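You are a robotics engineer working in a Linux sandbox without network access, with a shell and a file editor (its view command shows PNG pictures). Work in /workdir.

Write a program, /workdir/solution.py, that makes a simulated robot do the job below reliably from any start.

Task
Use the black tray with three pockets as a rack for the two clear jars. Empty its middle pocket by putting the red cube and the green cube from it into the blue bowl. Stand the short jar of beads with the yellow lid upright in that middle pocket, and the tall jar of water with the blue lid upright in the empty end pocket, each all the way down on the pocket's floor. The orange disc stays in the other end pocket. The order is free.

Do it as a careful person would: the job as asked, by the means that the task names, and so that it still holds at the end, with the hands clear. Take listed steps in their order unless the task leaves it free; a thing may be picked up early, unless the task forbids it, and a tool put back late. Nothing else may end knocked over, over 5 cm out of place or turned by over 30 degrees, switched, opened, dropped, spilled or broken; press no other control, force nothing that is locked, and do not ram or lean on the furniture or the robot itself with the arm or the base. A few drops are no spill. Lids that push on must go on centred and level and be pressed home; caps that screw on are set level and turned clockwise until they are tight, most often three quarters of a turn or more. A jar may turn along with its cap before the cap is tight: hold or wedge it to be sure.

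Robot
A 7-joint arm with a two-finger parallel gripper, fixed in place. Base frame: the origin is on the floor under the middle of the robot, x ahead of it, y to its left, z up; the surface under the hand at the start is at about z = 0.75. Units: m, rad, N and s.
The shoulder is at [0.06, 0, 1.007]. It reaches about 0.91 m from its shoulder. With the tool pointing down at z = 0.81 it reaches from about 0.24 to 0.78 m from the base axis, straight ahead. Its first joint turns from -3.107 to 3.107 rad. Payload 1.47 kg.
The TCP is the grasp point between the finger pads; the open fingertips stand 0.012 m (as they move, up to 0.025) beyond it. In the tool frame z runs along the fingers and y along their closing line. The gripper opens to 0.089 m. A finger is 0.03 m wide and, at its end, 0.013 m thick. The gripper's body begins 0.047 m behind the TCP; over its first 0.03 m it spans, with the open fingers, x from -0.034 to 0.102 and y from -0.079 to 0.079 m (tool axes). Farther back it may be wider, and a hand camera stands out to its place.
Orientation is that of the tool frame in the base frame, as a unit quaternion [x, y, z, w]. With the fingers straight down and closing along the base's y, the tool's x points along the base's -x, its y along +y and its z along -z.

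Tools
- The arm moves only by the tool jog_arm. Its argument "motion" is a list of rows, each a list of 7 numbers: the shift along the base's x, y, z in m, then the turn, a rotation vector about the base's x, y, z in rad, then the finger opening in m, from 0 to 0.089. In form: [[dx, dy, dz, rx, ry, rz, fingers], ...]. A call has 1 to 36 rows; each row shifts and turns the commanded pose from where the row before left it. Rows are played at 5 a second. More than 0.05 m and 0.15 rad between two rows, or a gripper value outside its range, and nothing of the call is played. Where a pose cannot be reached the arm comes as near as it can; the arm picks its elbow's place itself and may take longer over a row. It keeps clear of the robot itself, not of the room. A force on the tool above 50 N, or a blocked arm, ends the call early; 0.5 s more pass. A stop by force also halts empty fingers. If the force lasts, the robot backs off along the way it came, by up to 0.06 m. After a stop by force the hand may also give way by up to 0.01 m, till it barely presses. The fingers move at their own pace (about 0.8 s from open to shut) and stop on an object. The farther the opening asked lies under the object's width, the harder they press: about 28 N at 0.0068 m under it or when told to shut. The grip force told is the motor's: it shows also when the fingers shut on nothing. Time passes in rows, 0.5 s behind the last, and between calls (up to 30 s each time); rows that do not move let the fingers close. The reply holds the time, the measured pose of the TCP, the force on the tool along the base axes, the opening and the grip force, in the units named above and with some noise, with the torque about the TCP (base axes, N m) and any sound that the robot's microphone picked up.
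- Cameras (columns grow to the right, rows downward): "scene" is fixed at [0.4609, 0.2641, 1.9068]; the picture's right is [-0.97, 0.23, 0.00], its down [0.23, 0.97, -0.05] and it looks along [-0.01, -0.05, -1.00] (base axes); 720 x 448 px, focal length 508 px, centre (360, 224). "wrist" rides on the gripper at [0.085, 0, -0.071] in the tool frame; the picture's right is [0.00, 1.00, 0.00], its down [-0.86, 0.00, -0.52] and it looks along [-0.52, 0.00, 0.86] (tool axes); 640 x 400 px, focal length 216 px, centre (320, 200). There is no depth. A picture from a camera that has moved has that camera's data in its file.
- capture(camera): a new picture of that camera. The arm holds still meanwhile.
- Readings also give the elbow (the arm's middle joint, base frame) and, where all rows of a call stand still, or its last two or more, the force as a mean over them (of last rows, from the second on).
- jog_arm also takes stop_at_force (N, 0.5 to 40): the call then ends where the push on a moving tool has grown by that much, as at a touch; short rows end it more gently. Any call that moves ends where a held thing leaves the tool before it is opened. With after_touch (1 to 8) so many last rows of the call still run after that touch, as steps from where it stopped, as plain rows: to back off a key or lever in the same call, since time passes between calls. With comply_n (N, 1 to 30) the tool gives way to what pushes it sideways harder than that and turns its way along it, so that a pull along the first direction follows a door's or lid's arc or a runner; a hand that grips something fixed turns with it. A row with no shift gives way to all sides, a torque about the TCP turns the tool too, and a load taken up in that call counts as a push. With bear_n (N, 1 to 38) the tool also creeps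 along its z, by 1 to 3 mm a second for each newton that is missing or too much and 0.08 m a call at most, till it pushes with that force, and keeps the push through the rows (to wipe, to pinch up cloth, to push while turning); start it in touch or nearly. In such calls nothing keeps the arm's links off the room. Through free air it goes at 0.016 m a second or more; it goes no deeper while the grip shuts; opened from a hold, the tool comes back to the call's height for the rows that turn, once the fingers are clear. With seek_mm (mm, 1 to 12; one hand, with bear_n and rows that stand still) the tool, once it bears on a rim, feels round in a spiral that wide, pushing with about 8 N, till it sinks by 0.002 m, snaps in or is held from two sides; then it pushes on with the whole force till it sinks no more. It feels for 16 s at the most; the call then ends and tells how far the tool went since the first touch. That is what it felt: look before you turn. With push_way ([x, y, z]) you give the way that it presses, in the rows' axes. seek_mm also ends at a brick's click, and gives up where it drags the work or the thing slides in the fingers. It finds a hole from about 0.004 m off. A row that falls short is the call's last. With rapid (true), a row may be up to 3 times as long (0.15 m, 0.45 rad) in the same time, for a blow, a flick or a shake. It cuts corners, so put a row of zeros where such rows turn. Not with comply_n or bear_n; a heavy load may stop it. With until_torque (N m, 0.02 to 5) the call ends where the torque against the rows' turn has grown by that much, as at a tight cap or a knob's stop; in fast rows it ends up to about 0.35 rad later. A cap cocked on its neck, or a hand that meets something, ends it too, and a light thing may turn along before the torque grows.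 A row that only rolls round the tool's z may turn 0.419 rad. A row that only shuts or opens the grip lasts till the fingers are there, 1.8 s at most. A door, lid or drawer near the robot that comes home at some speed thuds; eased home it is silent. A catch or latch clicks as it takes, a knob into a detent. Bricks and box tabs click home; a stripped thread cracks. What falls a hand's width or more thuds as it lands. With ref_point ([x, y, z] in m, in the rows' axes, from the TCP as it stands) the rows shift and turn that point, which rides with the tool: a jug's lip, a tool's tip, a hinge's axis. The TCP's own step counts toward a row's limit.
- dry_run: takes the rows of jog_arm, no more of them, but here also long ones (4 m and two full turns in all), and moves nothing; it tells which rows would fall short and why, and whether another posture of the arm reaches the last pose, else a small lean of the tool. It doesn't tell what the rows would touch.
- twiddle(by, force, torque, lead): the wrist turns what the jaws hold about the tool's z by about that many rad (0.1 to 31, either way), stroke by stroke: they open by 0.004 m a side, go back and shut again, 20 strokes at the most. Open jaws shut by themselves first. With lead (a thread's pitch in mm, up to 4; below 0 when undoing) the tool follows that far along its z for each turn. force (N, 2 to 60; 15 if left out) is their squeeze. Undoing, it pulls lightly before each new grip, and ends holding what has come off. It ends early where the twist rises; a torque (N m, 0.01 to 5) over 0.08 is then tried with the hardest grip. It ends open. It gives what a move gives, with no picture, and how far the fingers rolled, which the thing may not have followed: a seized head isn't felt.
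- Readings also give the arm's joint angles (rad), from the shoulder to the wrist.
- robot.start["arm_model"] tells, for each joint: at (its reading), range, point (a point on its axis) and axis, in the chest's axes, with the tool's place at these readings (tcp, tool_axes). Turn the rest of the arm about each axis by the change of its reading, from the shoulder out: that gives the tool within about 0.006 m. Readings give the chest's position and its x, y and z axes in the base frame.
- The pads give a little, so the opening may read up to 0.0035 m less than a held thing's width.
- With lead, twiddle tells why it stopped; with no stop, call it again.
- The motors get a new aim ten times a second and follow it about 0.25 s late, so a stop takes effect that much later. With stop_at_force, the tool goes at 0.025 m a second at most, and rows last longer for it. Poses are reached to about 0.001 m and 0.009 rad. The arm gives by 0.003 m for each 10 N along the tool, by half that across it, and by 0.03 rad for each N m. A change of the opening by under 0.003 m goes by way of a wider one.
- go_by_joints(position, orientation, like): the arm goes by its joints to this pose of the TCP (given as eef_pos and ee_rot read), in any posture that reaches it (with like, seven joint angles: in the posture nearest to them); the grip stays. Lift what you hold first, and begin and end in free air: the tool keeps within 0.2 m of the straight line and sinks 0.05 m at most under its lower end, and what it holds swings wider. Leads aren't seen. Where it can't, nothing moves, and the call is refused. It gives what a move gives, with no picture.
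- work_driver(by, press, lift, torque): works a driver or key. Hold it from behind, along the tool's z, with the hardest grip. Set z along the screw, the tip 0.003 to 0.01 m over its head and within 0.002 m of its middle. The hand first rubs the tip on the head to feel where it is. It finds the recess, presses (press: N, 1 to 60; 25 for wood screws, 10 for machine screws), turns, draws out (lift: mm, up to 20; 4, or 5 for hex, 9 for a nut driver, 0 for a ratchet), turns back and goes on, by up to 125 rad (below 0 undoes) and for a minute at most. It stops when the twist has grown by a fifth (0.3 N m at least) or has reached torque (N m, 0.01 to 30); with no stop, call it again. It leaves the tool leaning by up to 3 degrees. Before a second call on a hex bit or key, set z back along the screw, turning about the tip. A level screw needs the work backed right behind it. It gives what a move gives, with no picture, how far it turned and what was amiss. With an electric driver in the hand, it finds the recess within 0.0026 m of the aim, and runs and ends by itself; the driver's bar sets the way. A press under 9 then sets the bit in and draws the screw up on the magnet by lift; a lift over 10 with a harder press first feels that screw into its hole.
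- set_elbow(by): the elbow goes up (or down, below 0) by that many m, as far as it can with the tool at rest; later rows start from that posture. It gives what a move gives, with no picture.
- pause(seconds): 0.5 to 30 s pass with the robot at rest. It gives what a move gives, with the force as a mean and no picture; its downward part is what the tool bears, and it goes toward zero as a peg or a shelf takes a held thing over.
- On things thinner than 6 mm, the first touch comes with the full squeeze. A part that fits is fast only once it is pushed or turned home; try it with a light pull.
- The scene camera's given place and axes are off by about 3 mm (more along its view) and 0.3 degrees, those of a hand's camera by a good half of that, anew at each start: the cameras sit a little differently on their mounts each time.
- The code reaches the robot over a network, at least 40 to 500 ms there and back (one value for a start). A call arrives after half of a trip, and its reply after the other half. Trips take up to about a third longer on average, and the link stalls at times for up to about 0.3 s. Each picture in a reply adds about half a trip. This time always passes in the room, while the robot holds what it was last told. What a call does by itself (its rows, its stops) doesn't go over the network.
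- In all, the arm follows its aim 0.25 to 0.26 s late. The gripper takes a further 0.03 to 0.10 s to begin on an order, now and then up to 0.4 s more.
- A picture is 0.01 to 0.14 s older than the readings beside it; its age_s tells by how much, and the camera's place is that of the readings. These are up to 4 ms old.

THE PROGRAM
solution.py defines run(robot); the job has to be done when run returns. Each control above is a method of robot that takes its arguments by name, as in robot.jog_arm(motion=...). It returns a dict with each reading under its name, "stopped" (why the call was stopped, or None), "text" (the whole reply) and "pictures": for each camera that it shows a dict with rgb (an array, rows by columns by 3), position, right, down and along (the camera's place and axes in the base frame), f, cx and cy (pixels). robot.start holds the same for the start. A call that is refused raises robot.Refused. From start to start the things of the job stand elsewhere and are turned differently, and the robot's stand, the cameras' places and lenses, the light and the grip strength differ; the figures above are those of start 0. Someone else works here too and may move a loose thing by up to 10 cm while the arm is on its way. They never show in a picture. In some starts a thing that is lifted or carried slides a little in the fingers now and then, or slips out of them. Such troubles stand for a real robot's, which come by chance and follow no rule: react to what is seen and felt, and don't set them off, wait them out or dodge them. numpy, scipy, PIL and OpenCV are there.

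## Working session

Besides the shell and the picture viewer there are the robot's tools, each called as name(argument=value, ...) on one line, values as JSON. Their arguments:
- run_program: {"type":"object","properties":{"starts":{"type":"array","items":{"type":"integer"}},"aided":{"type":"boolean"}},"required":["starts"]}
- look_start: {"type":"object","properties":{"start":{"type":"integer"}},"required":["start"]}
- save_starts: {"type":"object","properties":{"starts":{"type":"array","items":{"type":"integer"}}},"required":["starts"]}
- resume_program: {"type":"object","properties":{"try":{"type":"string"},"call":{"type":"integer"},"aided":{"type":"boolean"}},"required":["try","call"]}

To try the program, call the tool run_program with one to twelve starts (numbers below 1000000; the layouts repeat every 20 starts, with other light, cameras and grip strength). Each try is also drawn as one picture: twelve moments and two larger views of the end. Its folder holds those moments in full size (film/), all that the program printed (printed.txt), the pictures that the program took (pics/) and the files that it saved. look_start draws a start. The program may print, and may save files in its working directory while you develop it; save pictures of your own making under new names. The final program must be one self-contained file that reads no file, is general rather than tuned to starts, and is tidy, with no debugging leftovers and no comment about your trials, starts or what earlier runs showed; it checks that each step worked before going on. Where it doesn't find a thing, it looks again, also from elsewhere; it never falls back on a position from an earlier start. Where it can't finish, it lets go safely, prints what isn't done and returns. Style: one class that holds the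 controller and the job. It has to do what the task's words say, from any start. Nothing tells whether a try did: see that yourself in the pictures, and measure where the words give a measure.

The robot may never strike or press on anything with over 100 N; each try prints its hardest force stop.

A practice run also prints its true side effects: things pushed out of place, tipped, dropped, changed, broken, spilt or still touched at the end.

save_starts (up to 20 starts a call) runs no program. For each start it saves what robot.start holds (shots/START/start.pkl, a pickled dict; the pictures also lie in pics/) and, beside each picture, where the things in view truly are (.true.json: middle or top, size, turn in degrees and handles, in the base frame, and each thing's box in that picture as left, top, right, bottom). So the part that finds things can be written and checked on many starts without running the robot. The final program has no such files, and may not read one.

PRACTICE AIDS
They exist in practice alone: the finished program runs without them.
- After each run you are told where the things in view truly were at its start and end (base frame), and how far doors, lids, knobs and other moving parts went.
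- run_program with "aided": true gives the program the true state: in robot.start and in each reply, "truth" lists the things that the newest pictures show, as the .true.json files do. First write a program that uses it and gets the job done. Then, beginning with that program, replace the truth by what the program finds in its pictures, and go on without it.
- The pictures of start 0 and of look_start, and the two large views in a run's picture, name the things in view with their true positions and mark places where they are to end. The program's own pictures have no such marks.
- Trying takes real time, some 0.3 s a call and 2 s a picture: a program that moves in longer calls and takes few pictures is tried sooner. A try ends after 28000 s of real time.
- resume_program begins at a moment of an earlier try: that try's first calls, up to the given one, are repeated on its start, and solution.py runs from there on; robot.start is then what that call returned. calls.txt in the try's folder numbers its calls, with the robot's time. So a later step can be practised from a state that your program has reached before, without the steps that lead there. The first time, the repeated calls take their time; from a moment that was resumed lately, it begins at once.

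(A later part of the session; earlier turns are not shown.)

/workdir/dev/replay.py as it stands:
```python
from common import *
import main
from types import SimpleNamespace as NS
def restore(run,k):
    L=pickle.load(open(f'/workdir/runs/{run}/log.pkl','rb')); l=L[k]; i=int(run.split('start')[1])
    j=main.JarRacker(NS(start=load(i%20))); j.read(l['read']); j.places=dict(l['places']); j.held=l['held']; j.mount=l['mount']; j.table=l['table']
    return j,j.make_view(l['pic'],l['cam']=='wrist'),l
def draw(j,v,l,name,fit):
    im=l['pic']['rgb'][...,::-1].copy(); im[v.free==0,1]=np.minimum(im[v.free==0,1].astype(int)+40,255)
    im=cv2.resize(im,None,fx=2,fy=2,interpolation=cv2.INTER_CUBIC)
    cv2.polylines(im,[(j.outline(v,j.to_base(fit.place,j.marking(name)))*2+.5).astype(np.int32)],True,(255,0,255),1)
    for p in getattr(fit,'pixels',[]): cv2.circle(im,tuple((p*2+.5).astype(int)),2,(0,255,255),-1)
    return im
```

```bash
cd /workdir && sed -n 760,1100p dev/main.py; cat dev/wrap.py; cat dev/test_topple.py; cat dev/f3.py
```

```text
                expected = self.places[name]
                self.travel(self.vantage(expected, LOOK_HEIGHT + 0.03 * (name == "water jar")))
                if not self.observe(name):
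                    break
                if self.apart(self.places[name], expected) < 0.04:
                    return
            del self.places[name]
        raise LookupError(f"the {name} was not found")

    def calibrate(self):
        """Finds the hand camera's error on its mount and the table's height, from several views of the disc."""
        disc, marking = self.places["disc"].copy(), self.marking("disc")
        aside = 0.12 * self.heading(self.bearing(disc) + np.pi / 2)
        sights = []
        for pose in (self.vantage(disc, LOOK_HEIGHT, 1.4, 0.2), self.vantage(disc[:3] + aside, LOOK_HEIGHT),
                     self.vantage(disc[:3] - aside, LOOK_HEIGHT), self.vantage(disc, LOOK_HEIGHT, -1.4, 0.2),
                     self.vantage(disc, LOOK_HEIGHT - 0.02, 0, 0)):
            self.travel(pose)
            view = self.look()
            sights += [(view, fit) for fit in self.find(view, "disc", disc, 0.02)[:1]]
        if len(sights) < 4:
            return False
        spread = np.repeat([0.002, 0.003, 0.02, 0.01, 1.0], [3, 3, 2, 1, 1])

        def misfit(v):
            mount, offset, bloom = np.split(v * spread, (6, 9))
            points = marking + disc[:3] + offset
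            return np.concatenate([self.outside(self.outline(view, points, mount), fit.pixels) - bloom
                                   for view, fit in sights] + [0.7 * v])

        result = least_squares(misfit, np.zeros(10), loss="soft_l1", f_scale=0.7)
        if np.percentile(np.abs(result.fun[:-10]), 85) > 1.0:
            return False
        self.mount, offset, _ = np.split(result.x * spread, (6, 9))
        lift = disc[2] + offset[2] - FLOOR - self.table
        self.table += lift
        self.places = {name: place + (0, 0, lift, 0) for name, place in self.places.items()}
        return True

    # The job

    def prepare(self):
        """Finds the things and calibrates the hand camera."""
        views = [self.make_view(picture, camera == "wrist") for camera, picture in self.robot.start["pictures"].items()]
        for name in ("tray", "bowl", *JARS):
            for place in self.candidates(views, name)[:1]:
                self.places[name] = place
        for _ in range(3):
            self.locate("tray")
            self.places["disc"] = self.pocket(-1)
            self.locate("disc")
            if self.calibrate():
                break
        for name in CUBES:
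            self.places.setdefault(name, self.pocket(0))
        for name in sorted(("bowl", *JARS), key=lambda n: self.bearing(self.places.get(n, self.pose))):
            self.guarded(self.locate, name)
        self.prepared = True

    def in_place(self, name):
        if name not in self.places:
            return False
        place = self.places[name]
        if name in CUBES:
            return self.in_bowl(place)
        if "tray" not in self.places:
            return False
        local = self.to_local(self.pocket(ROUND[name].pocket), place[:3])
        return self.off_box(local, POCKET - 2 * ROUND[name].radius) < 0.006 and local[2] < 0.012

    def approach(self, name, planner):
        """Hovers over a thing until a fresh look finds it where it is expected; gives the pose to go down to."""
        steady = False
        for _ in range(5):
            plan = planner(name)
            if plan.room < LEAST_ROOM:
                raise RuntimeError(f"there is no room to get at the {name}")
            self.travel(plan.pose + (HOVER - 0.005 * steady) * RISE, plan.gap)
            if steady:
                return plan.pose
            expected = self.places[name]
            if not self.observe(name):
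                raise RuntimeError(f"the {name} is not where it was seen")
            steady = norm((self.places[name] - expected)[:3]) < 0.012
        raise RuntimeError(f"the {name} does not stay put")

    def straddles(self, name):
        fit = self.fit(self.look(), name, self.places[name])
        return fit.score > 0.55 and self.apart(fit.place, self.places[name]) < 0.01

    def pick(self, name, planner):
        """Grasps a thing. A spot where the hand has missed is met at another yaw the next time."""
        pose = self.approach(name, planner)
        looked_twice = any(self.apart(miss, pose) < 0.004 for miss in self.misses)
        if self.lower(pose[2]) and self.pose[2] > pose[2] + 0.015:
            self.misses.append(pose)
            raise RuntimeError(f"the hand met something on its way to the {name}")
        if name in JARS and not looked_twice and not self.straddles(name):
            self.misses.append(pose)
            raise RuntimeError(f"the {name} is not seen between the fingers")
        self.grasp(name)

    def drag_cube(self, name):
        """Slides a cube that the fingers cannot straddle to a freer spot, by pressing lightly on its top."""
        pose = self.approach(name, self.plan_cube_press)
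        step = self.plan_cube_slide(name)
        if not self.lower(pose[2] - 0.005, force=2):
            raise RuntimeError(f"the fingers missed the {name}")
        self.jog(np.tile([*step / 8, 0, 0, 0], (8, 1)), bear_n=2.5)
        self.rise(pose[2] + HOVER)

    def face_bowl(self):
        """Carries the cube to just short of the bowl and checks where the bowl is; gives the hand's yaw and lean."""
        for _ in range(4):
            bowl = self.places["bowl"]
            plan = self.plan_around(bowl[:3] + 0.05 * UP, 0.035, ("bowl", *CUBES))
            if plan.room < LEAST_ROOM:
                raise RuntimeError("there is no room to get at the bowl")
            yaw, lean = plan.pose[3:]
            self.travel(np.array([*(bowl[:3] + 0.1 * UP - (0.015 + 0.05 * np.sin(lean)) * self.heading(yaw)), yaw, lean]))
            if not self.observe("bowl"):
                self.locate("bowl")
            if self.apart(self.places["bowl"], bowl) < 0.015:
                return yaw, lean
        raise RuntimeError("the bowl does not stay put")

    def bowl_cube(self, name):
        """Takes a cube to the bowl and lets go just over its bottom, beside any cube in it."""
        if self.plan_cube_grasp(name).room < LEAST_ROOM:
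            self.drag_cube(name)
            self.locate(name)
        self.pick(name, self.plan_cube_grasp)
        self.rise(self.table + 0.1)
        yaw, lean = self.face_bowl()
        bowl = self.places["bowl"]
        others = [self.places[n] - bowl for n in CUBES if self.in_place(n)]
        side = self.heading(np.arctan2(-others[0][1], -others[0][0]) if others else yaw)
        spot = bowl[:3] + 0.014 * side - self.orient(yaw, lean) @ self.held.points.mean(0)
        self.travel(np.array([*spot[:2], self.table + 0.097, yaw, lean]))
        z = self.table + 0.04 + 0.018 * np.sin(lean)
        if self.lower(z, force=3) and self.pose[2] > z + 0.032:
            raise RuntimeError("the hand met something over the bowl")
        self.release(0.0045)

    def rack_jar(self, name):
        """Stands a jar on its pocket's floor; it lets go only after a touch at the floor's level."""
        if any(self.in_pocket(place, ROUND[name].pocket) for n, place in self.places.items() if n not in (name, "tray")):
            raise RuntimeError(f"the pocket for the {name} is not empty")
        self.pick(name, self.plan_jar_grasp)
        self.rise(self.pose[2] + HOVER)
        for _ in range(3):
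            self.travel(self.plan_seat(name) + HOVER * RISE)
            tray = self.places["tray"]
            if self.state["finger_gap"] < self.held.gap - 0.004:
                raise RuntimeError(f"the {name} has slid down to its lid")
            if not self.observe("tray"):
                raise RuntimeError("the tray is not where it was seen")
            if self.apart(self.places["tray"], tray) > 0.01:
                continue
            seat = self.plan_seat(name)
            self.move(seat + (HOVER - 0.003) * RISE)
            if self.lower(seat[2] + TRAY[2] + 0.004):
                continue
            self.move(seat + (TRAY[2] + 0.001) * RISE)
            if self.lower(seat[2] - 0.008, force=5) and self.pose[2] < seat[2] + 0.018:
                return self.release(0.005)
        raise RuntimeError(f"the {name} did not go down into its pocket")

    def right_jar(self, name):
        """Stands a fallen jar up."""
        fallen = f"fallen {name}"
        self.locate(fallen)
        grasp, stand = self.plan_righting(fallen)
        self.travel(self.drawn_in(grasp.pose + HOVER * RISE), grasp.gap)
        self.move(grasp.pose + 0.9 * HOVER * RISE)
        if self.lower(grasp.pose[2]) and self.pose[2] > grasp.pose[2] + 0.008:
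            raise RuntimeError(f"the hand met something on its way to the {fallen}")
        self.grasp(fallen)
        self.rise(self.pose[2] + HOVER)
        for yaw, lean in ((grasp.pose[3], 0), (stand.pose[3], 0), stand.pose[3:]):
            self.travel(self.drawn_in([*stand.pose[:2], stand.pose[2] + HOVER, yaw, lean]))
        self.held.name, self.held.origin = name, stand.pose
        self.put_back()

    def locate_upright(self, name):
        """Locates a jar. Where it is not found standing, it is sought lying and stood up."""
        self.places.pop(f"fallen {name}", None)
        with suppress(LookupError):
            return self.locate(name)
        self.right_jar(name)
        self.locate(name)

    def attempt(self, name):
        """One try to bring a thing to its place, and to see that it is there."""
        if name in JARS:
            self.locate("tray")
            self.locate_upright(name)
        else:
            if "bowl" not in self.places:
                self.locate("bowl")
            self.locate(name)
        if not self.in_place(name):
            (self.rack_jar if name in JARS else self.bowl_cube)(name)
            self.locate(name)
        if self.in_place(name):
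            self.done.add(name)

    def work(self):
        """One pass over what is still to do, then a look over the whole, which strikes off what no longer holds."""
        if not self.prepared:
            self.prepare()
        for group in (CUBES, JARS[:1], JARS[1:]):
            for name in group * TRIES:
                if name not in self.done:
                    self.guarded(self.attempt, name)
        for name in ("bead jar", "bowl"):
            self.guarded(self.locate, name)
        self.done = {name for name in self.done if self.in_place(name)}

    def guarded(self, step, *arguments):
        """Runs a step; if it fails, empties the hand."""
        try:
            step(*arguments)
        except (RuntimeError, LookupError, self.robot.Refused) as trouble:
            print(f"Trouble: {trouble}.")
            for let_go in (self.put_back, self.set_down):
                if self.held:
                    with suppress(RuntimeError, self.robot.Refused):
                        let_go()

    def run(self):
        for _ in range(PASSES):
            if len(self.done) < len(CUBES + JARS):
                self.guarded(self.work)
        self.guarded(self.rise, self.table + SEARCH_HEIGHT)
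        for name in CUBES + JARS:
            if name not in self.done:
                print(f"Not done: the {name} is not in {'the bowl' if name in CUBES else 'its pocket'}.")
        if len(self.done) == len(CUBES + JARS):
            print("Done: both cubes are in the bowl and both jars stand in their pockets.")


def run(robot):
    JarRacker(robot).run()


# ---- dev wrapper ----
import pickle, traceback, time
class Proxy:
    def __init__(s, robot):
        s.r = robot; s.start = robot.start; s.Refused = robot.Refused; s.log = []; s.T = {}; s.f = open('log.txt', 'w'); s.n = 0; s.last = robot.start; s.job = None; s.ev = []
        s.note(robot.start)
    def say(s, *a): print(*a, file=s.f, flush=True)
    def note(s, rep):
        N = {}
        for t in rep.get('truth', []): N.setdefault(t['name'], []).append(t)
        for n, L in N.items():
            if n in s.T and n in ('sample bowl', 'bead jar', 'water jar', 'black sorting tray', 'disc piece', 'wooden cube') and 'centre' in L[0]:
                for t in L:
                    d = min((np.array(t['centre']) - u['centre'] for u in s.T[n]), key=norm)
                    if norm(d) > 0.004 and len(s.T[n]) >= len(L):
                        s.say('  MOVED', n, d.round(3), 'to', t['centre'], 'tilt', t.get('tilt'), 'tcp', np.round(s.last['eef_pos'], 3), 'held', s.job.held.name if s.job and s.job.held else None)
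            if len(L) >= len(s.T.get(n, [])): s.T[n] = L
        return N
    def jog_arm(s, **k):
        r = s.r.jog_arm(**k); s.n += 1; s.last = r
        extra = [(e, r[e]) for e in r if e not in ('stopped','text','time_s','eef_pos','ee_rot','contact_force','moment','finger_gap','grip_force','joint angles','elbow',"joints allow a turn about the tool's z of",'chest position','chest axes','truth','pictures','mean force') and not e.startswith('stopped')]
        who = '<'.join(f.name for f in traceback.extract_stack()[-3:-6:-1])
        s.say(s.n, who, len(k['motion']), 't', r['time_s'], r['eef_pos'], 'j', np.round(r['joint angles'], 1).tolist(), 'F', r['contact_force'], 'g', r['finger_gap'], (r['stopped'] or '')[:60], extra or '')
        return r
    def capture(s, camera):
        r = s.r.capture(camera=camera); s.n += 1; N = s.note(r); j = s.job
        who = '<'.join(f.name for f in traceback.extract_stack()[-3:-6:-1])
        s.log.append(dict(tag=f'{s.n} {who}', cam=camera, pic=r['pictures'][camera], truth=r.get('truth'), T=dict(s.T), places=dict(j.places), held=j.held, mount=j.mount, table=j.table, pose=j.pose.copy(),
                          read={k: v for k, v in s.last.items() if k not in ('pictures', 'truth', 'text')}))
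        s.say(s.n, 'PIC', len(s.log) - 1, camera, who)
        if j.held and j.held.name in N:
            t = N[j.held.name][0]; s.say('  held', ((np.array(t['centre']) - j.pose[:3]) * 1000).round(1), 'tilt', t['tilt'])
        return r
TRUE = {'tray': 'black sorting tray', 'bowl': 'sample bowl', 'disc': 'disc piece', 'red cube': 'wooden cube', 'green cube': 'wooden cube', 'bead jar': 'bead jar', 'water jar': 'water jar', 'fallen water jar': 'water jar lid', 'fallen bead jar': 'bead jar lid'}
class Traced(JarRacker):
    def track(s, view, name, focus):
        old = s.places[name]; ok = super().track(view, name, focus); P = s.robot; p = s.places[name]
        e = min((p[:2] - t['centre'][:2] for t in P.T.get(TRUE[name], [])), key=norm, default=None)
        if ok and p is not old: P.say('   see' + '!' * focus, name, p.round(4), round(float(s.sc), 2), '' if e is None else f'err {(e * 1000).round(1)}')
        elif focus: P.say('   miss!', name)
        return ok
    def find(s, *a, **k):
        F = super().find(*a, **k); s.sc = F[0].score if F else 0; return F
    def roomiest(s, *a, **k):
        b = super().roomiest(*a, **k); s.robot.say('   plan', {k: np.round(v, 4).tolist() for k, v in vars(b).items()}); return b
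    def calibrate(s):
        ok = super().calibrate(); s.robot.say('   calib', ok, (s.mount * 1000).round(1), round(s.table, 4)); return ok
    def guarded(s, step, *a):
        def traced(*a):
            try: step(*a)
            except (RuntimeError, LookupError, s.robot.Refused) as t: s.robot.say('TROUBLE', t); raise
        super().guarded(traced, *a)
    def attempt(s, name):
        s.robot.say('ATTEMPT', name); super().attempt(name)
def run(robot):
    P = Proxy(robot); j = P.job = Traced(P)
    try: j.run()
    except Exception: traceback.print_exc(); P.say(traceback.format_exc())
    finally:
        P.say('END', j.done, time.process_time()); pickle.dump(P.log, open('log.pkl', 'wb'))

# ---- topple test ----
MODE='recover'
class Topple(Traced):
    def topple(s,name,rng):
        s.locate(name); s.pick(name,s.plan_jar_grasp); s.rise(s.pose[2]+HOVER); o=s.held.origin.copy(); g=ROUND[name].grip; r=ROUND[name].radius; H=ROUND[name].height
        tray=s.places['tray']
        for _ in range(500):
            k=rng.uniform(0,.6); spot=o[:3]*(1-k)+k*s.pocket(ROUND[name].pocket)[:3]; yaw=s.bearing(spot)+rng.uniform(-1.9,1.9); sign=rng.choice([-1,1]) if name=='water jar' else 1; tilt=sign*(.55 if name=='water jar' else 1.3)
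            pose=np.array([*spot[:2],s.table+g*np.cos(tilt)+r*abs(np.sin(tilt))+.003,yaw,o[4]+tilt])
            foot=spot+g*np.sin(tilt)*s.heading(yaw); line=foot-sign*s.heading(yaw)*np.linspace(0,H+.03,8)[:,None]; line[:,2]=s.table+.02
            loc=s.to_local(tray,line)
            if s.reaches(pose) and s.reaches(pose+.07*RISE) and s.room(line).min()>.04 and loc[:,1].min()>-.10 and loc[:,1].max()<.14 and loc[:,0].max()<.36 and loc[:,0].min()>-.42 and s.room(s.hand(.089)[0]@s.orient(*pose[3:]).T+pose[:3]).min()>.01 and (s.hand(.089)[0]@s.orient(*pose[3:]).T+pose[:3])[:,2].min()>s.table+.012: break
        else: s.robot.say('no topple spot'); s.put_back(); return
        s.robot.say('TOPPLE',name,pose.round(3))
        s.travel(s.drawn_in(np.array([*pose[:2],o[2]+HOVER,yaw,o[4]]))); s.move(pose+.05*RISE); s.lower(pose[2]); s.held=None; s.set_fingers(WIDE); s.rise(s.pose[2]+.07)
        s.places[name]=np.array([*s.pose[:2],s.table,0.]); return line[4]
    def work(s):
        if not s.prepared:
            s.prepare(); rng=np.random.default_rng(int(abs(s.robot.start['eef_pos'][0])*1e4))
            for name in JARS:
                try: mid=s.topple(name,rng)
                except RuntimeError as e: s.robot.say('harness',e); continue
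                if mid is None: continue
                if MODE=='data':
                    for h,off in ((.2,0),(.23,.06),(.33,.2)):
                        s.travel(s.vantage(mid+off*s.heading(rng.uniform(0,6.3)),h)); s.look()
                    s.look('scene'); del s.places[name]
                else:
                    old=s.rack_jar; s.rack_jar=lambda n: (_ for _ in ()).throw(RuntimeError('stood')); 
                    for _ in range(3):
                        s.guarded(s.attempt,name)
                        if 'stood' in open('log.txt').read().split('TOPPLE')[-1]: break
                    del s.rack_jar
def run(robot):
    P = Proxy(robot); j = P.job = Topple(P)
    try: j.guarded(j.work)
    except Exception: traceback.print_exc(); P.say(traceback.format_exc())
    finally:
        P.say('END', j.done, time.process_time()); pickle.dump(P.log, open('log.pkl', 'wb'))
from replay import *
import collections
rng=np.random.default_rng(0); C=collections.Counter()
for run in ['014_start80','014_start82','014_start84','014_start86','014_start88','014_start81','014_start87','014_start89']:
    L=pickle.load(open(f'/workdir/runs/{run}/log.pkl','rb'))
    k=[i for i,l in enumerate(L) if 'straddles' in l['tag']][-1] if '82' not in run else 27
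    j,v,l=restore(run,k); w=j.places.pop('water jar'); out=''
    for t in range(25):
        while True:
            s=rng.uniform(0,.9); foot=w[:3]*(1-s)+s*j.pocket(1)[:3]; a=rng.uniform(-np.pi,np.pi); p=np.array([*(foot-j.heading(a)*.16)[:2],j.table,a])
            j.places.pop('fallen water jar',None)
            if j.room(j.to_base(p,j.solid('fallen water jar'))+(0,0,.001)).min()>0 and j.to_local(j.places['tray'],p[:3])[1]>-.16: break
        j.places['fallen water jar']=p
        try: g,st=j.plan_righting('fallen water jar'); C[round(g.pose[4],2)]+=1
        except RuntimeError: C['fail']+=1; out+=f" (r{j.apart(p,np.zeros(2)):.2f} turn{j.wrap(a-j.bearing(p)):.1f} tray{j.room(p[:3]+(0,0,.01),('fallen water jar',)):.3f})"
    print(run,round(j.apart(w,np.zeros(2)),2),out)
print(C)
```

```bash
cd /workdir && cp dev/main.py dev/main_v4.py && cat dev/main.py dev/wrap.py dev/test_topple.py > solution.py && cat dev/sum.py && ls runs | tail -8
```

```text
import sys,glob,re,numpy as np
for d in sorted(glob.glob(f'/workdir/runs/{sys.argv[1]}_*')):
    try: L=open(d+'/log.txt').read().splitlines()
    except FileNotFoundError: continue
    print('==',d.split('/')[-1],[l.strip() for l in L if l.startswith('   calib')],L[-1][-6:])
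    for k,l in enumerate(L):
        e=re.search(r'err \[(.*)\]',l); show=False
        if e and 'calib' in ' '.join(x[:9] for x in L[:k]) and '!' in l:
            v=np.abs(np.array(e.group(1).split(),float)).max(); show=v>(6 if 'bowl' in l or 'cube' in l else 4)
        if 'TROUBLE' in l or 'miss!' in l or 'heard' in l or 'out of reach' in l or 'guesses' in l and 'PIC' in l: show=True
        if 'MOVED' in l and 'held None' in l and not ('release' in ' '.join(L[max(0,k-8):k])): show=True
        if 'MOVED' in l and 'held None' not in l and not (l.split('held ')[1].split()[-1] in l.split('[')[0]) : show=True
        if 'MOVED' in l and re.search('bowl|tray|disc',l.split('[')[0]): show=True
        h=re.search(r'held \[(.*)\] tilt (\d+)',l)
        if h:
            v=np.array(h.group(1).split(),float); show=int(h.group(2))>2 or min(abs(v[2]+17),abs(v[2]+46.5))>4.5 or np.abs(v[:2]).max()>4.5
        if show: print('  ',k,l[:170])
014_start90
014_start91
015_start100
015_start101
015_start102
015_start105
015_start107
015_start110
```

run_program(starts=[100,101,102,107], aided=true)

```text
start 100: the program ran to its end; ended at 269 s after 152 calls; force stops 0; side effects: none; picture: runs/016_start100/film.png
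truly, at the start (base frame, m): wooden cube middle [0.525, 0.242, 0.766], turned -45.0 degrees; sample bowl middle [0.502, 0.488, 0.773], turned 0.0 degrees; wooden cube middle [0.493, 0.211, 0.766], turned -45.0 degrees; bead jar middle [0.25, 0.419, 0.796], turned 10.0 degrees; sorting tray middle compartment top [0.509, 0.226, 0.753], turned -45.0 degrees; water jar middle [0.821, -0.001, 0.824], turned -59.0 degrees; sorting tray right compartment top [0.561, 0.174, 0.753], turned -45.0 degrees
truly, at the end (base frame, m): wooden cube middle [0.525, 0.242, 0.766], turned -45.0 degrees; sample bowl middle [0.502, 0.488, 0.773], turned 0.0 degrees; wooden cube middle [0.493, 0.211, 0.766], turned -45.0 degrees; bead jar middle [0.247, 0.4, 0.796], turned 23.0 degrees; sorting tray middle compartment top [0.509, 0.226, 0.753], turned -45.0 degrees; water jar middle [0.688, 0.13, 0.824], turned -43.0 degrees; sorting tray right compartment top [0.561, 0.174, 0.753], turned -45.0 degrees; water jar lid middle [0.688, 0.13, 0.894], turned -43.0 degrees; trainer mains plug middle [0.747, 0.314, 0.795], turned -45.0 degrees; black sorting tray middle [0.509, 0.226, 0.766], turned -45.0 degrees; disc piece middle [0.457, 0.279, 0.756], turned -45.0 degrees; sponge middle [0.636, 0.396, 0.766]; left latch lever middle [0.987, -0.038, 0.822], turned to -0.0 degrees (shut 0.0, open 110.0); left latch loop middle [0.987, -0.038, 0.809], turned to 0.0 degrees (shut 0.0, open 170.0); trainer mains cord middle [1.0, 0.225, 0.77]
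truly, parts that move: left latch lever turns from 0 (shut) to 110 (open) degrees: -0 at the start, -0 to -0 on the way, -0 at the end; carrying handle turns from 0 (shut) to 90 (open) degrees: -0 at the start, -0 to -0 on the way, -0 at the end; ribbon cable turns from -70 (shut) to 70 (open) degrees: 0 at the start, 0 to 0 on the way, 0 at the end; left latch loop turns from 0 (shut) to 170 (open) degrees: 0 at the start, 0 to 0 on the way, 0 at the end
Trouble: stood.
Trouble: stood.

start 101: the program ran to its end; ended at 203 s after 108 calls; force stops 0; side effects: none; picture: runs/016_start101/film.png
truly, at the start (base frame, m): wooden cube middle [0.312, 0.383, 0.766], turned -45.0 degrees; sample bowl middle [0.472, 0.685, 0.773], turned 140.0 degrees; wooden cube middle [0.281, 0.352, 0.766], turned -45.0 degrees; bead jar middle [0.122, 0.443, 0.796], turned 105.0 degrees; sorting tray middle compartment top [0.297, 0.368, 0.753], turned -45.0 degrees; water jar middle [0.617, 0.096, 0.824], turned 117.0 degrees; sorting tray right compartment top [0.349, 0.315, 0.753], turned -45.0 degrees; bead jar lid middle [0.122, 0.443, 0.839], turned 105.0 degrees; disc piece middle [0.245, 0.42, 0.756], turned -45.0 degrees; black sorting tray middle [0.297, 0.368, 0.766], turned -45.0 degrees
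truly, at the end (base frame, m): wooden cube middle [0.312, 0.383, 0.766], turned -45.0 degrees; sample bowl middle [0.472, 0.685, 0.773], turned 140.0 degrees; wooden cube middle [0.281, 0.352, 0.766], turned -45.0 degrees; bead jar middle [0.121, 0.443, 0.796], turned 105.0 degrees; sorting tray middle compartment top [0.297, 0.368, 0.753], turned -45.0 degrees; water jar middle [0.471, 0.26, 0.781], turned 153.0 degrees; sorting tray right compartment top [0.349, 0.315, 0.753], turned -45.0 degrees; bead jar lid middle [0.121, 0.443, 0.839], turned 105.0 degrees
truly, parts that move: left latch lever turns from 0 (shut) to 110 (open) degrees: -0 at the start, -0 to -0 on the way, -0 at the end; ribbon cable turns from -70 (shut) to 70 (open) degrees: 0 at the start, 0 to 0 on the way, 0 at the end; ribbon cable turns from -70 (shut) to 70 (open) degrees: -0 at the start, -0 to -0 on the way, -0 at the end; left latch loop turns from 0 (shut) to 170 (open) degrees: 0 at the start, 0 to 0 on the way, 0 at the end; carrying handle turns from 0 (shut) to 90 (open) degrees: -0 at the start, -0 to -0 on the way, -0 at the end; top right parts cabinet drawer slides from 0 (shut) to 125 (open) mm: 0 at the start, 0 to 0 on the way, 0 at the end; middle right parts cabinet drawer slides from 0 (shut) to 125 (open) mm: 0 at the start, 0 to 0 on the way, 0 at the end; top middle parts cabinet drawer slides from 0 (shut) to 125 (open) mm: 0 at the start, 0 to 0 on the way, 0 at the end
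Trouble: a pose was out of reach.
Trouble: a pose was out of reach.
Trouble: a pose was out of reach.

start 102: the program ran to its end; ended at 71 s after 36 calls; force stops 0; side effects: none; picture: runs/016_start102/film.png
truly, at the start (base frame, m): wooden cube middle [0.277, -0.489, 0.766], turned -135.0 degrees; sample bowl middle [0.61, -0.663, 0.773], turned 11.0 degrees; wooden cube middle [0.246, -0.458, 0.766], turned -135.0 degrees; bead jar middle [0.497, -0.173, 0.796], turned -175.0 degrees; sorting tray middle compartment top [0.262, -0.474, 0.753], turned -135.0 degrees; water jar middle [0.052, -0.713, 0.824], turned 121.0 degrees; sorting tray right compartment top [0.209, -0.526, 0.753], turned -135.0 degrees; disc piece middle [0.314, -0.422, 0.756], turned -135.0 degrees; black sorting tray middle [0.262, -0.474, 0.766], turned -135.0 degrees; bead jar lid middle [0.497, -0.173, 0.839], turned -175.0 degrees; sponge middle [0.431, -0.601, 0.766]; trainer mains plug middle [0.349, -0.711, 0.795], turned -135.0 degrees
truly, at the end (base frame, m): wooden cube middle [0.277, -0.489, 0.766], turned -135.0 degrees; sample bowl middle [0.61, -0.663, 0.773], turned 11.0 degrees; wooden cube middle [0.246, -0.458, 0.766], turned -135.0 degrees; bead jar middle [0.51, -0.114, 0.78], turned 161.0 degrees; sorting tray middle compartment top [0.262, -0.474, 0.753], turned -135.0 degrees; water jar middle [0.052, -0.713, 0.824], turned 121.0 degrees; sorting tray right compartment top [0.209, -0.526, 0.753], turned -135.0 degrees; bead jar lid middle [0.496, -0.154, 0.78], turned 161.0 degrees; cleaning cloth middle [0.637, -0.366, 0.763]; disc piece middle [0.314, -0.422, 0.756], turned -135.0 degrees; black sorting tray middle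 [0.262, -0.474, 0.766], turned -135.0 degrees
truly, parts that move: left latch lever turns from 0 (shut) to 110 (open) degrees: -0 at the start, -0 to -0 on the way, -0 at the end; left latch loop turns from 0 (shut) to 170 (open) degrees: 0 at the start, 0 to 0 on the way, 0 at the end; top right parts cabinet drawer slides from 0 (shut) to 125 (open) mm: 0 at the start, 0 to 0 on the way, 0 at the end; middle right parts cabinet drawer slides from 0 (shut) to 125 (open) mm: 0 at the start, 0 to 0 on the way, 0 at the end; middle middle parts cabinet drawer slides from 0 (shut) to 125 (open) mm: 0 at the start, 0 to 0 on the way, 0 at the end; bottom right parts cabinet drawer slides from 0 (shut) to 125 (open) mm: 0 at the start, 0 to 0 on the way, 0 at the end

start 107: the program ran to its end; ended at 140 s after 85 calls; force stops 0; side effects: none; picture: runs/016_start107/film.png
truly, at the start (base frame, m): wooden cube middle [0.489, 0.207, 0.766], turned -45.0 degrees; sample bowl middle [0.554, 0.552, 0.773], turned 133.0 degrees; wooden cube middle [0.458, 0.176, 0.766], turned -45.0 degrees; bead jar middle [0.176, 0.393, 0.796], turned -40.0 degrees; sorting tray middle compartment top [0.474, 0.191, 0.753], turned -45.0 degrees; water jar middle [0.757, -0.132, 0.824], turned 126.0 degrees; sorting tray right compartment top [0.526, 0.139, 0.753], turned -45.0 degrees; water jar lid middle [0.757, -0.132, 0.894], turned 126.0 degrees
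truly, at the end (base frame, m): wooden cube middle [0.489, 0.207, 0.766], turned -45.0 degrees; sample bowl middle [0.554, 0.552, 0.773], turned 133.0 degrees; wooden cube middle [0.458, 0.176, 0.766], turned -45.0 degrees; bead jar middle [0.215, 0.37, 0.78], turned 4.0 degrees; sorting tray middle compartment top [0.474, 0.191, 0.753], turned -45.0 degrees; water jar middle [0.757, -0.132, 0.824], turned 126.0 degrees; sorting tray right compartment top [0.526, 0.139, 0.753], turned -45.0 degrees; water jar lid middle [0.757, -0.132, 0.894], turned 126.0 degrees; left latch lever middle [0.951, -0.073, 0.822], turned to -0.0 degrees (shut 0.0, open 110.0); left latch loop middle [0.952, -0.073, 0.809], turned to 0.0 degrees (shut 0.0, open 170.0)
truly, parts that move: left latch lever turns from 0 (shut) to 110 (open) degrees: -0 at the start, -0 to -0 on the way, -0 at the end; carrying handle turns from 0 (shut) to 90 (open) degrees: -0 at the start, -0 to -0 on the way, -0 at the end; left latch loop turns from 0 (shut) to 170 (open) degrees: 0 at the start, 0 to 0 on the way, 0 at the end; top right parts cabinet drawer slides from 0 (shut) to 125 (open) mm: 0 at the start, 0 to 0 on the way, 0 at the end; middle right parts cabinet drawer slides from 0 (shut) to 125 (open) mm: 0 at the start, 0 to 0 on the way, 0 at the end
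Trouble: a pose was out of reach.
Trouble: a pose was out of reach.
Trouble: a pose was out of reach.
```

```bash
cd /workdir; for s in 100 101; do echo == $s; sed -n '/TOPPLE/,$p' runs/016_start$s/log.txt | cut -c1-230 | grep -v '^   see ' | head -95; done
```

```text
== 100
TOPPLE bead jar [0.261 0.411 0.8   2.93  1.301]
36 move<travel<topple 21 t 67.9 [0.2641, 0.4117, 0.875] j [-0.2, 0.4, 1.3, 2.2, -0.4, 0.9, -1.5] F [0.8, 0.2, -1.3] g 0.0594  
37 move<topple<work 15 t 71.5 [0.261, 0.4096, 0.8502] j [-0.2, 1.3, 1.2, 1.7, 0.0, 1.4, -2.0] F [0.0, -0.2, -0.9] g 0.0594  
38 shift<lower<topple 3 t 74.2 [0.2585, 0.4095, 0.8005] j [-0.2, 1.4, 1.1, 1.7, -0.0, 1.4, -2.0] F [-1.0, 1.1, -1.1] g 0.0594  
39 set_fingers<topple<work 1 t 75.4 [0.2585, 0.4096, 0.8006] j [-0.2, 1.4, 1.1, 1.7, -0.0, 1.4, -2.0] F [0.1, -0.1, 0.8] g 0.0888  
40 shift<rise<topple 3 t 76.7 [0.2587, 0.4119, 0.8702] j [-0.2, 1.3, 1.2, 1.8, 0.0, 1.4, -1.9] F [0.4, -0.2, 0.2] g 0.0888  
ATTEMPT bead jar
41 shift<rise<travel 3 t 78.0 [0.2597, 0.4103, 0.9511] j [-0.3, 1.2, 1.3, 1.8, 0.1, 1.5, -1.9] F [0.3, -0.2, -0.8] g 0.0888  
42 move<travel<locate 30 t 84.6 [0.4796, 0.2121, 0.9524] j [-2.4, 0.3, 2.9, 2.6, -0.2, 0.3, 0.1] F [-0.9, -0.4, -0.3] g 0.0888  
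  MOVED bead jar [ 0.    -0.015 -0.016] to [0.25, 0.404, 0.78] tilt 90 tcp [0.48  0.212 0.952] held None
43 PIC 13 wrist observe<locate<attempt
   see! tray [ 0.5099  0.2261  0.7515 -0.7845] 0.97 err [0.9 0.1]
44 move<travel<locate 10 t 88.0 [0.2431, 0.3798, 0.9526] j [-1.7, 0.5, 2.7, 2.7, -0.5, 0.4, 0.3] F [0.3, -0.3, 0.1] g 0.0888  
45 PIC 14 wrist observe<locate<locate_upright
   miss! bead jar
46 shift<rise<travel 5 t 90.0 [0.2406, 0.3797, 1.0791] j [-1.6, 0.6, 2.8, 2.5, -0.4, 0.8, 0.3] F [0.1, 0.3, -1.4] g 0.0888  
47 move<travel<guesses 10 t 92.7 [0.4793, 0.2073, 1.0814] j [-1.9, 0.5, 2.5, 2.3, -0.5, 0.8, 0.4] F [-0.6, 0.9, 0.5] g 0.0888  
48 PIC 15 wrist guesses<locate<locate_upright
49 PIC 16 scene guesses<locate<locate_upright
50 move<travel<guesses 10 t 96.0 [0.2851, 0.4069, 1.0811] j [-1.6, 0.5, 2.7, 2.3, -0.4, 0.7, 0.3] F [0.2, 0.1, 0.2] g 0.0888  
51 PIC 17 wrist guesses<locate<locate_upright
52 PIC 18 scene guesses<locate<locate_upright
53 move<travel<guesses 18 t 101.0 [0.5192, -0.0625, 1.083] j [-2.3, 0.7, 2.3, 2.3, -0.7, 0.9, 0.5] F [-1.6, 0.0, -0.9] g 0.0888  
54 PIC 19 wrist guesses<locate<locate_upright
55 PIC 20 scene guesses<locate<locate_upright
56 move<travel<guesses 23 t 107.1 [0.0639, 0.4641, 1.0799] j [-1.1, 0.5, 2.7, 2.3, -0.4, 0.7, 0.3] F [0.8, -0.3, 0.0] g 0.0888  
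57 PIC 21 wrist guesses<locate<locate_upright
58 PIC 22 scene guesses<locate<locate_upright
59 move<travel<guesses 28 t 114.0 [0.4335, -0.2758, 1.0834] j [-2.0, 1.4, 2.3, 2.2, -1.4, 1.7, 0.9] F [0.5, 0.6, 0.3] g 0.0888  
60 PIC 23 wrist guesses<locate<locate_upright
61 PIC 24 scene guesses<locate<locate_upright
62 move<travel<guesses 16 t 118.5 [0.4744, 0.2122, 1.0797] j [-1.2, 1.1, 2.2, 2.2, -1.2, 1.3, 0.8] F [0.0, -1.0, -0.7] g 0.0888  
63 PIC 25 wrist guesses<locate<right_jar
64 PIC 26 scene guesses<locate<right_jar
65 move<travel<locate 9 t 121.8 [0.2685, 0.3652, 1.0822] j [-0.9, 1.1, 2.3, 2.4, -1.0, 1.2, 0.8] F [-0.1, -0.7, -0.4] g 0.0888  
66 move<travel<locate 5 t 123.5 [0.2672, 0.3675, 0.9493] j [-0.9, 1.0, 2.0, 2.6, -1.4, 0.9, 0.9] F [-0.1, 0.4, 0.1] g 0.0888  
67 PIC 27 wrist observe<locate<right_jar
   see! fallen bead jar [0.2889 0.3944 0.7515 2.8862] 0.7 err [-2.1  0.4]
   plan {'score': 0.0016, 'room': 0.0518, 'pose': [0.2643, 0.4008, 0.7815, 2.8862, 0.85], 'gap': 0.089}
   plan {'score': 0.0037, 'room': 0.0924, 'pose': [0.2497, 0.4046, 0.8145, 1.1322, -0.7208], 'gap': 0.089}
68 move<travel<right_jar 22 t 129.2 [0.265, 0.3997, 0.9503] j [-0.3, 1.6, 1.8, 1.9, -0.7, 1.6, -1.2] F [0.3, 0.0, 0.9] g 0.0888  
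69 move<travel<right_jar 4 t 130.8 [0.2646, 0.4012, 0.8379] j [-0.4, 1.7, 1.6, 1.9, -0.9, 1.5, -1.3] F [0.4, 0.1, 0.3] g 0.0888  
70 move<right_jar<locate_upright 1 t 131.6 [0.2639, 0.3998, 0.8367] j [-0.4, 1.7, 1.6, 1.9, -0.9, 1.5, -1.3] F [-0.7, 0.9, -1.0] g 0.0888  
71 shift<lower<right_jar 2 t 134.5 [0.2636, 0.3994, 0.7828] j [-0.4, 1.7, 1.5, 1.9, -0.9, 1.4, -1.4] F [-0.1, -0.5, 0.1] g 0.0888  
72 set_fingers<grasp<right_jar 1 t 136.2 [0.2635, 0.3994, 0.7828] j [-0.4, 1.7, 1.5, 1.9, -0.9, 1.4, -1.4] F [0.4, 0.0, 0.1] g 0.0584  
73 shift<rise<right_jar 4 t 137.7 [0.2622, 0.4014, 0.8428] j [-0.4, 1.7, 1.6, 1.9, -0.8, 1.4, -1.4] F [-1.4, 0.2, -1.6] g 0.0584  
74 shift<rise<travel 2 t 138.7 [0.2615, 0.4008, 0.8742] j [-0.4, 1.6, 1.7, 1.9, -0.8, 1.5, -1.3] F [-0.2, 0.1, -1.7] g 0.0584  
75 move<travel<right_jar 10 t 141.4 [0.2522, 0.4044, 0.8752] j [-0.2, 1.2, 1.7, 2.2, -1.2, 1.5, -1.0] F [-0.3, -0.1, -1.1] g 0.0584  
76 move<travel<right_jar 20 t 146.0 [0.2492, 0.4041, 0.8749] j [-0.3, 0.9, 1.6, 2.2, -1.0, 1.2, 0.7] F [-0.7, 0.2, -1.1] g 0.0584  
77 move<travel<right_jar 9 t 148.5 [0.2493, 0.4049, 0.8746] j [0.4, 1.1, 1.2, 1.4, -0.6, 2.0, 0.5] F [0.5, -0.1, -2.1] g 0.0584  
78 shift<rise<put_back 2 t 149.5 [0.2483, 0.4042, 0.9051] j [0.4, 1.0, 1.2, 1.4, -0.6, 2.0, 0.5] F [0.7, 0.2, -1.0] g 0.0584  
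79 move<travel<put_back 1 t 150.3 [0.2502, 0.4047, 0.906] j [0.4, 1.0, 1.2, 1.4, -0.6, 2.0, 0.5] F [0.4, -0.7, -0.8] g 0.0584  
80 move<travel<put_back 2 t 151.4 [0.2514, 0.4058, 0.8754] j [0.4, 1.1, 1.2, 1.4, -0.6, 2.0, 0.5] F [-0.3, 0.4, -1.4] g 0.0584  
81 move<put_back<right_jar 2 t 152.4 [0.2478, 0.4038, 0.8524] j [0.4, 1.1, 1.2, 1.4, -0.7, 1.9, 0.5] F [-0.3, 1.1, -1.0] g 0.0584  
82 shift<lower<set_down 3 t 155.1 [0.2486, 0.4028, 0.8122] j [0.4, 1.1, 1.1, 1.5, -0.7, 1.9, 0.5] F [-0.4, -0.3, -1.5] g 0.0584 stopped in row 3: the force on the tool changed by as much a 
83 set_fingers<release<set_down 1 t 156.2 [0.2483, 0.4028, 0.8121] j [0.4, 1.1, 1.1, 1.5, -0.7, 1.9, 0.5] F [-0.3, -0.7, 0.1] g 0.0661  
84 shift<rise<release 3 t 157.4 [0.2486, 0.4035, 0.8791] j [0.4, 1.0, 1.2, 1.4, -0.6, 2.0, 0.5] F [0.6, -0.1, -0.5] g 0.0661  
85 shift<rise<travel 3 t 158.7 [0.2491, 0.4047, 0.9535] j [0.4, 0.9, 1.2, 1.3, -0.5, 2.1, 0.5] F [-0.6, 0.5, -0.2] g 0.0661  
86 move<travel<locate 15 t 162.3 [0.2334, 0.3682, 0.9521] j [-0.9, 1.0, 2.1, 2.7, -1.3, 0.9, 0.9] F [0.2, -0.5, 0.0] g 0.089  
  MOVED bead jar [-0.003 -0.004  0.016] to [0.247, 0.4, 0.796] tilt 0 tcp [0.233 0.368 0.952] held None
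87 PIC 28 wrist observe<locate<locate_upright
   see! bead jar [0.2472 0.4002 0.7515 0.    ] 0.99 err [0.2 0.2]
TROUBLE stood
88 shift<rise<travel 1 t 163.6 [0.2331, 0.3669, 0.9802] j [-0.9, 1.0, 2.2, 2.6, -1.2, 0.9, 0.8] F [-0.2, 0.9, 0.4] g 0.089  
89 move<travel<locate 22 t 168.7 [0.7877, 0.0028, 0.9832] j [-0.8, 1.1, 1.5, 1.4, -1.4, 1.1, 0.6] F [0.2, 0.2, 0.5] g 0.089  
90 PIC 29 wrist observe<locate<topple
   see! water jar [ 8.218e-01 -7.000e-04  7.515e-01  0.000e+00] 0.98 err [0.8 0.3]
   plan {'score': 0.0026, 'room': 0.1679, 'pose': [0.8218, -0.0007, 0.8715, -0.0005, 0.35], 'gap': 0.089}
91 move<travel<approach 3 t 170.3 [0.8127, -0.0006, 0.9827] j [-0.5, 1.2, 1.4, 0.9, -1.3, 1.4, 0.4] F [0.0, -0.5, -0.5] g 0.089  
92 move<travel<approach 2 t 171.3 [0.8201, -0.0028, 0.9321] j [-0.5, 1.2, 1.4, 0.9, -1.3, 1.3, 0.4] F [0.0, 0.1, -0.1] g 0.089  
93 PIC 30 wrist observe<approach<pick
   see! water jar [8.221e-01 2.000e-04 7.515e-01 0.000e+00] 0.97 err [1.1 1.2]
   plan {'score': 0.0026, 'room': 0.1676, 'pose': [0.8221, 0.0002, 0.8715, 0.0007, 0.35], 'gap': 0.089}
94 move<travel<approach 1 t 172.6 [0.823, 0.0003, 0.9267] j [-0.5, 1.2, 1.4, 0.9, -1.3, 1.3, 0.4] F [-0.2, 0.3, 0.0] g 0.089  
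95 shift<lower<pick 2 t 175.4 [0.8233, 0.0018, 0.8706] j [-0.6, 1.3, 1.3, 1.0, -1.4, 1.2, 0.5] F [0.4, -0.3, 0.3] g 0.089  
96 PIC 31 wrist straddles<pick<topple
97 set_fingers<grasp<pick 1 t 177.4 [0.8232, 0.0022, 0.8717] j [-0.6, 1.3, 1.3, 1.0, -1.4, 1.2, 0.5] F [0.0, -1.0, 0.1] g 0.0618  
98 shift<rise<topple 4 t 178.9 [0.8228, 0.0011, 0.9318] j [-0.5, 1.3, 1.4, 0.9, -1.4, 1.3, 0.4] F [0.3, 0.4, -4.0] g 0.0618  
TOPPLE water jar [ 0.68   0.096  0.873  1.515 -0.192]
99 move<travel<topple 18 t 183.2 [0.6805, 0.0963, 0.9319] j [-0.8, 1.3, 1.7, 1.4, -1.1, 1.5, -0.9] F [0.4, -0.2, -4.4] g 0.0618  
100 move<topple<work 7 t 185.2 [0.6805, 0.098, 0.9222] j [-0.5, 1.1, 1.4, 1.2, -1.3, 1.7, -0.8] F [-0.2, 0.3, -4.1] g 0.0618  
101 shift<lower<topple 3 t 187.8 [0.6801, 0.0973, 0.872] j [-0.5, 1.2, 1.4, 1.3, -1.3, 1.7, -0.8] F [0.2, 0.7, -3.5] g 0.0618  
102 set_fingers<topple<work 1 t 189.1 [0.6801, 0.0974, 0.872] j [-0.5, 1.2, 1.4, 1.3, -1.3, 1.7, -0.8] F [0.2, 0.3, -0.1] g 0.0885  [('heard', 'thud')]
103 shift<rise<topple 3 t 190.3 [0.6823, 0.0949, 0.9425] j [-0.5, 1.1, 1.5, 1.2, -1.3, 1.8, -0.8] F [-0.3, -0.2, -0.2] g 0.0885  
ATTEMPT water jar
104 shift<rise<travel 1 t 191.2 [0.6821, 0.0967, 0.9507] j [-0.4, 1.1, 1.5, 1.1, -1.2, 1.8, -0.8] F [0.7, 0.4, 0.1] g 0.0885  
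105 move<travel<locate 15 t 194.8 [0.4772, 0.2097, 0.9528] j [-1.2, 1.1, 1.9, 2.5, -1.4, 1.1, 0.9] F [-0.6, 0.5, -0.9] g 0.0885  
  MOVED water jar [-0.137  0.13  -0.043] to [0.684, 0.129, 0.781] tilt 90 tcp [0.477 0.21  0.953] held None
106 PIC 32 wrist observe<locate<attempt
   see! tray [ 0.5098  0.2262  0.7515 -0.7847] 0.97 err [0.8 0.2]
107 shift<rise<travel 1 t 196.3 [0.4768, 0.2098, 0.9826] j [-1.3, 1.1, 2.0, 2.4, -1.4, 1.1, 0.9] F [0.3, 0.2, 0.8] g 0.0885  
108 move<travel<locate 7 t 198.5 [0.6489, 0.0898, 0.9809] j [-1.1, 1.1, 1.7, 2.0, -1.4, 1.1, 0.8] F [1.1, -0.4, 0.3] g 0.0885  
109 PIC 33 wrist observe<locate<locate_upright
   miss! water jar
110 shift<rise<travel 4 t 200.2 [0.6486, 0.0907, 1.0808] j [-1.1, 1.0, 1.9, 1.8, -1.3, 1.3, 0.7] F [0.4, 0.5, -0.5] g 0.0885  
== 101
TOPPLE water jar [ 0.457  0.229  0.872  1.015 -0.544]
53 move<travel<topple 11 t 102.5 [0.4569, 0.2294, 0.9297] j [-0.3, 0.0, 0.8, 2.1, -0.0, 1.0, -0.5] F [0.9, 0.2, -3.4] g 0.0605  
54 move<topple<work 7 t 105.0 [0.4567, 0.2283, 0.9226] j [-0.0, 0.5, 0.8, 1.6, -0.5, 1.7, -0.1] F [0.4, -0.3, -2.7] g 0.0605  
55 shift<lower<topple 3 t 107.8 [0.4567, 0.2275, 0.8718] j [0.0, 0.6, 0.8, 1.7, -0.5, 1.6, -0.1] F [1.4, -0.6, -4.0] g 0.0605  
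56 set_fingers<topple<work 1 t 109.2 [0.4567, 0.2275, 0.8721] j [0.0, 0.6, 0.8, 1.7, -0.5, 1.6, -0.1] F [0.3, 0.9, -0.1] g 0.0886  
57 shift<rise<topple 3 t 110.7 [0.4561, 0.2281, 0.9414] j [0.0, 0.5, 0.8, 1.6, -0.5, 1.7, -0.1] F [-0.3, 0.2, -0.8] g 0.0886  
ATTEMPT water jar
58 shift<rise<travel 1 t 111.7 [0.4558, 0.2278, 0.9512] j [0.0, 0.5, 0.8, 1.6, -0.5, 1.8, -0.1] F [1.4, -0.7, 0.8] g 0.0886  
59 move<travel<locate 13 t 115.1 [0.2779, 0.3401, 0.9512] j [0.3, -0.7, 0.8, 2.7, 0.9, 0.5, -0.7] F [0.7, 0.0, -0.4] g 0.0886  
  MOVED water jar [-0.146  0.164 -0.043] to [0.471, 0.26, 0.781] tilt 90 tcp [0.278 0.34  0.951] held None
60 PIC 16 wrist observe<locate<attempt
   see! tray [ 0.2967  0.3684  0.7508 -0.7876] 0.94 err [-0.3  0.4]
61 shift<rise<travel 1 t 117.3 [0.277, 0.3405, 0.9811] j [0.2, -0.8, 0.7, 2.7, 0.9, 0.7, -0.6] F [0.0, 0.0, -0.5] g 0.0886  
62 move<travel<locate 7 t 119.6 [0.4258, 0.2112, 0.9808] j [-0.1, -0.6, 0.7, 2.6, 0.7, 0.6, -0.5] F [0.3, 0.3, 1.8] g 0.0886  
63 PIC 17 wrist observe<locate<locate_upright
   miss! water jar
64 shift<rise<travel 4 t 121.9 [0.4251, 0.2106, 1.0817] j [-0.2, -0.7, 0.6, 2.4, 0.6, 0.9, -0.5] F [0.1, -0.3, 1.1] g 0.0886  
65 move<travel<guesses 7 t 124.1 [0.3098, 0.3925, 1.0804] j [0.0, -0.6, 0.8, 2.3, 0.7, 0.9, -0.5] F [0.0, -0.4, 0.6] g 0.0886  
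66 PIC 18 wrist guesses<locate<locate_upright
67 PIC 19 scene guesses<locate<locate_upright
68 move<travel<guesses 9 t 128.0 [0.046, 0.4631, 1.0798] j [0.7, -0.6, 0.7, 2.3, 0.7, 0.8, -0.5] F [0.4, -1.0, 0.4] g 0.0886  
69 PIC 20 wrist guesses<locate<locate_upright
70 PIC 21 scene guesses<locate<locate_upright
71 move<travel<guesses 18 t 133.8 [0.4883, 0.1808, 1.0813] j [-0.0, -0.5, 0.4, 2.3, 0.3, 0.7, -0.2] F [1.2, -0.4, -0.1] g 0.0886  
72 PIC 22 wrist guesses<locate<locate_upright
73 PIC 23 scene guesses<locate<locate_upright
74 move<travel<guesses 23 t 142.0 [-0.1384, 0.3894, 1.0822] j [2.7, -0.6, -0.5, 2.4, -0.5, 0.8, 0.4] F [-0.5, 0.5, 0.0] g 0.0886  [('out of reach, approached as far as the arm can', "row 20 (row 20: the arm would meet the robot's 
TROUBLE a pose was out of reach
ATTEMPT water jar
75 move<travel<locate 14 t 145.7 [0.2774, 0.3376, 1.0813] j [2.0, -1.0, -0.7, 2.4, -0.9, 1.1, 0.7] F [-0.2, -0.5, 0.4] g 0.0886  
76 move<travel<locate 5 t 147.6 [0.2769, 0.3392, 0.9508] j [1.9, -0.8, -0.9, 2.7, -1.2, 0.7, 0.8] F [0.4, 0.3, 0.3] g 0.0886  
77 PIC 24 wrist observe<locate<attempt
   see! tray [ 0.2967  0.3685  0.7508 -0.787 ] 0.98 err [-0.3  0.5]
78 shift<rise<travel 5 t 150.4 [0.2767, 0.3391, 1.0806] j [2.0, -0.9, -0.7, 2.4, -0.9, 1.1, 0.7] F [0.1, -0.1, 0.6] g 0.0886  
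79 move<travel<guesses 3 t 151.9 [0.3124, 0.3918, 1.0808] j [2.1, -0.7, -0.9, 2.3, -0.9, 1.0, 0.6] F [0.3, -0.6, 0.3] g 0.0886  
80 PIC 25 wrist guesses<locate<locate_upright
81 PIC 26 scene guesses<locate<locate_upright
82 move<travel<guesses 10 t 156.1 [0.0441, 0.4635, 1.0817] j [2.5, -0.6, -0.7, 2.3, -0.7, 0.9, 0.5] F [0.5, -0.1, 0.0] g 0.0886  
83 PIC 27 wrist guesses<locate<locate_upright
84 PIC 28 scene guesses<locate<locate_upright
85 move<travel<guesses 18 t 161.9 [0.4885, 0.1799, 1.0807] j [1.7, -1.0, -0.9, 2.3, -1.1, 1.2, 0.7] F [-1.0, -0.7, 0.6] g 0.0886  
86 PIC 29 wrist guesses<locate<locate_upright
87 PIC 30 scene guesses<locate<locate_upright
88 move<travel<guesses 23 t 169.3 [-0.1757, 0.4015, 1.0801] j [2.9, -0.6, -0.7, 2.3, -0.6, 0.8, 0.4] F [0.4, -0.1, 0.3] g 0.0886  
89 PIC 31 wrist guesses<locate<locate_upright
90 PIC 32 scene guesses<locate<locate_upright
91 move<travel<guesses 28 t 172.8 [-0.1051, 0.3581, 1.0805] j [2.8, -0.8, -0.5, 2.5, -0.7, 1.0, 0.7] F [0.3, -1.2, 0.4] g 0.0886  [('out of reach, approached as far as the arm can', "row 6 (row 6: the arm would meet the robot's bo
TROUBLE a pose was out of reach
ATTEMPT water jar
92 move<travel<locate 13 t 176.2 [0.2769, 0.338, 1.0802] j [2.1, -1.0, -0.7, 2.4, -1.0, 1.2, 0.7] F [0.6, 0.0, -1.3] g 0.0886  
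93 move<travel<locate 5 t 178.3 [0.2773, 0.3387, 0.9506] j [2.1, -1.0, -1.0, 2.7, -1.3, 0.9, 0.9] F [1.1, 0.1, -0.5] g 0.0886  
94 PIC 33 wrist observe<locate<attempt
   see! tray [ 0.2968  0.3688  0.7508 -0.7873] 0.98 err [-0.2  0.8]
95 shift<rise<travel 5 t 181.1 [0.276, 0.3396, 1.0808] j [2.1, -1.0, -0.7, 2.4, -1.0, 1.2, 0.7] F [-0.5, 0.1, -0.9] g 0.0886  
96 move<travel<guesses 3 t 182.6 [0.3119, 0.3902, 1.0816] j [2.3, -0.9, -0.9, 2.3, -1.0, 1.1, 0.7] F [-0.3, 0.2, 0.5] g 0.0886  
97 PIC 34 wrist guesses<locate<locate_upright
98 PIC 35 scene guesses<locate<locate_upright
99 move<travel<guesses 10 t 186.8 [0.0448, 0.4646, 1.0804] j [2.7, -0.7, -0.8, 2.3, -0.8, 0.9, 0.6] F [0.8, 0.2, 0.6] g 0.0886  
100 PIC 36 wrist guesses<locate<locate_upright
101 PIC 37 scene guesses<locate<locate_upright
102 move<travel<guesses 18 t 192.6 [0.4878, 0.181, 1.0798] j [1.9, -1.1, -0.9, 2.3, -1.2, 1.3, 0.8] F [0.3, 0.5, -0.2] g 0.0886  
103 PIC 38 wrist guesses<locate<locate_upright
104 PIC 39 scene guesses<locate<locate_upright
105 move<travel<guesses 23 t 199.4 [-0.1747, 0.4002, 1.0812] j [2.9, -0.6, -0.7, 2.3, -0.6, 0.8, 0.4] F [0.8, 0.6, 0.1] g 0.0886  
106 PIC 40 wrist guesses<locate<locate_upright
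107 PIC 41 scene guesses<locate<locate_upright
108 move<travel<guesses 28 t 202.8 [-0.1189, 0.3641, 1.0816] j [2.8, -0.8, -0.6, 2.4, -0.7, 1.0, 0.7] F [-0.1, 0.1, 0.0] g 0.0886  [('out of reach, approached as far as the arm can', "row 6 (row 6: the arm would meet the robot's b
TROUBLE a pose was out of reach
END set() 16.089142116
```

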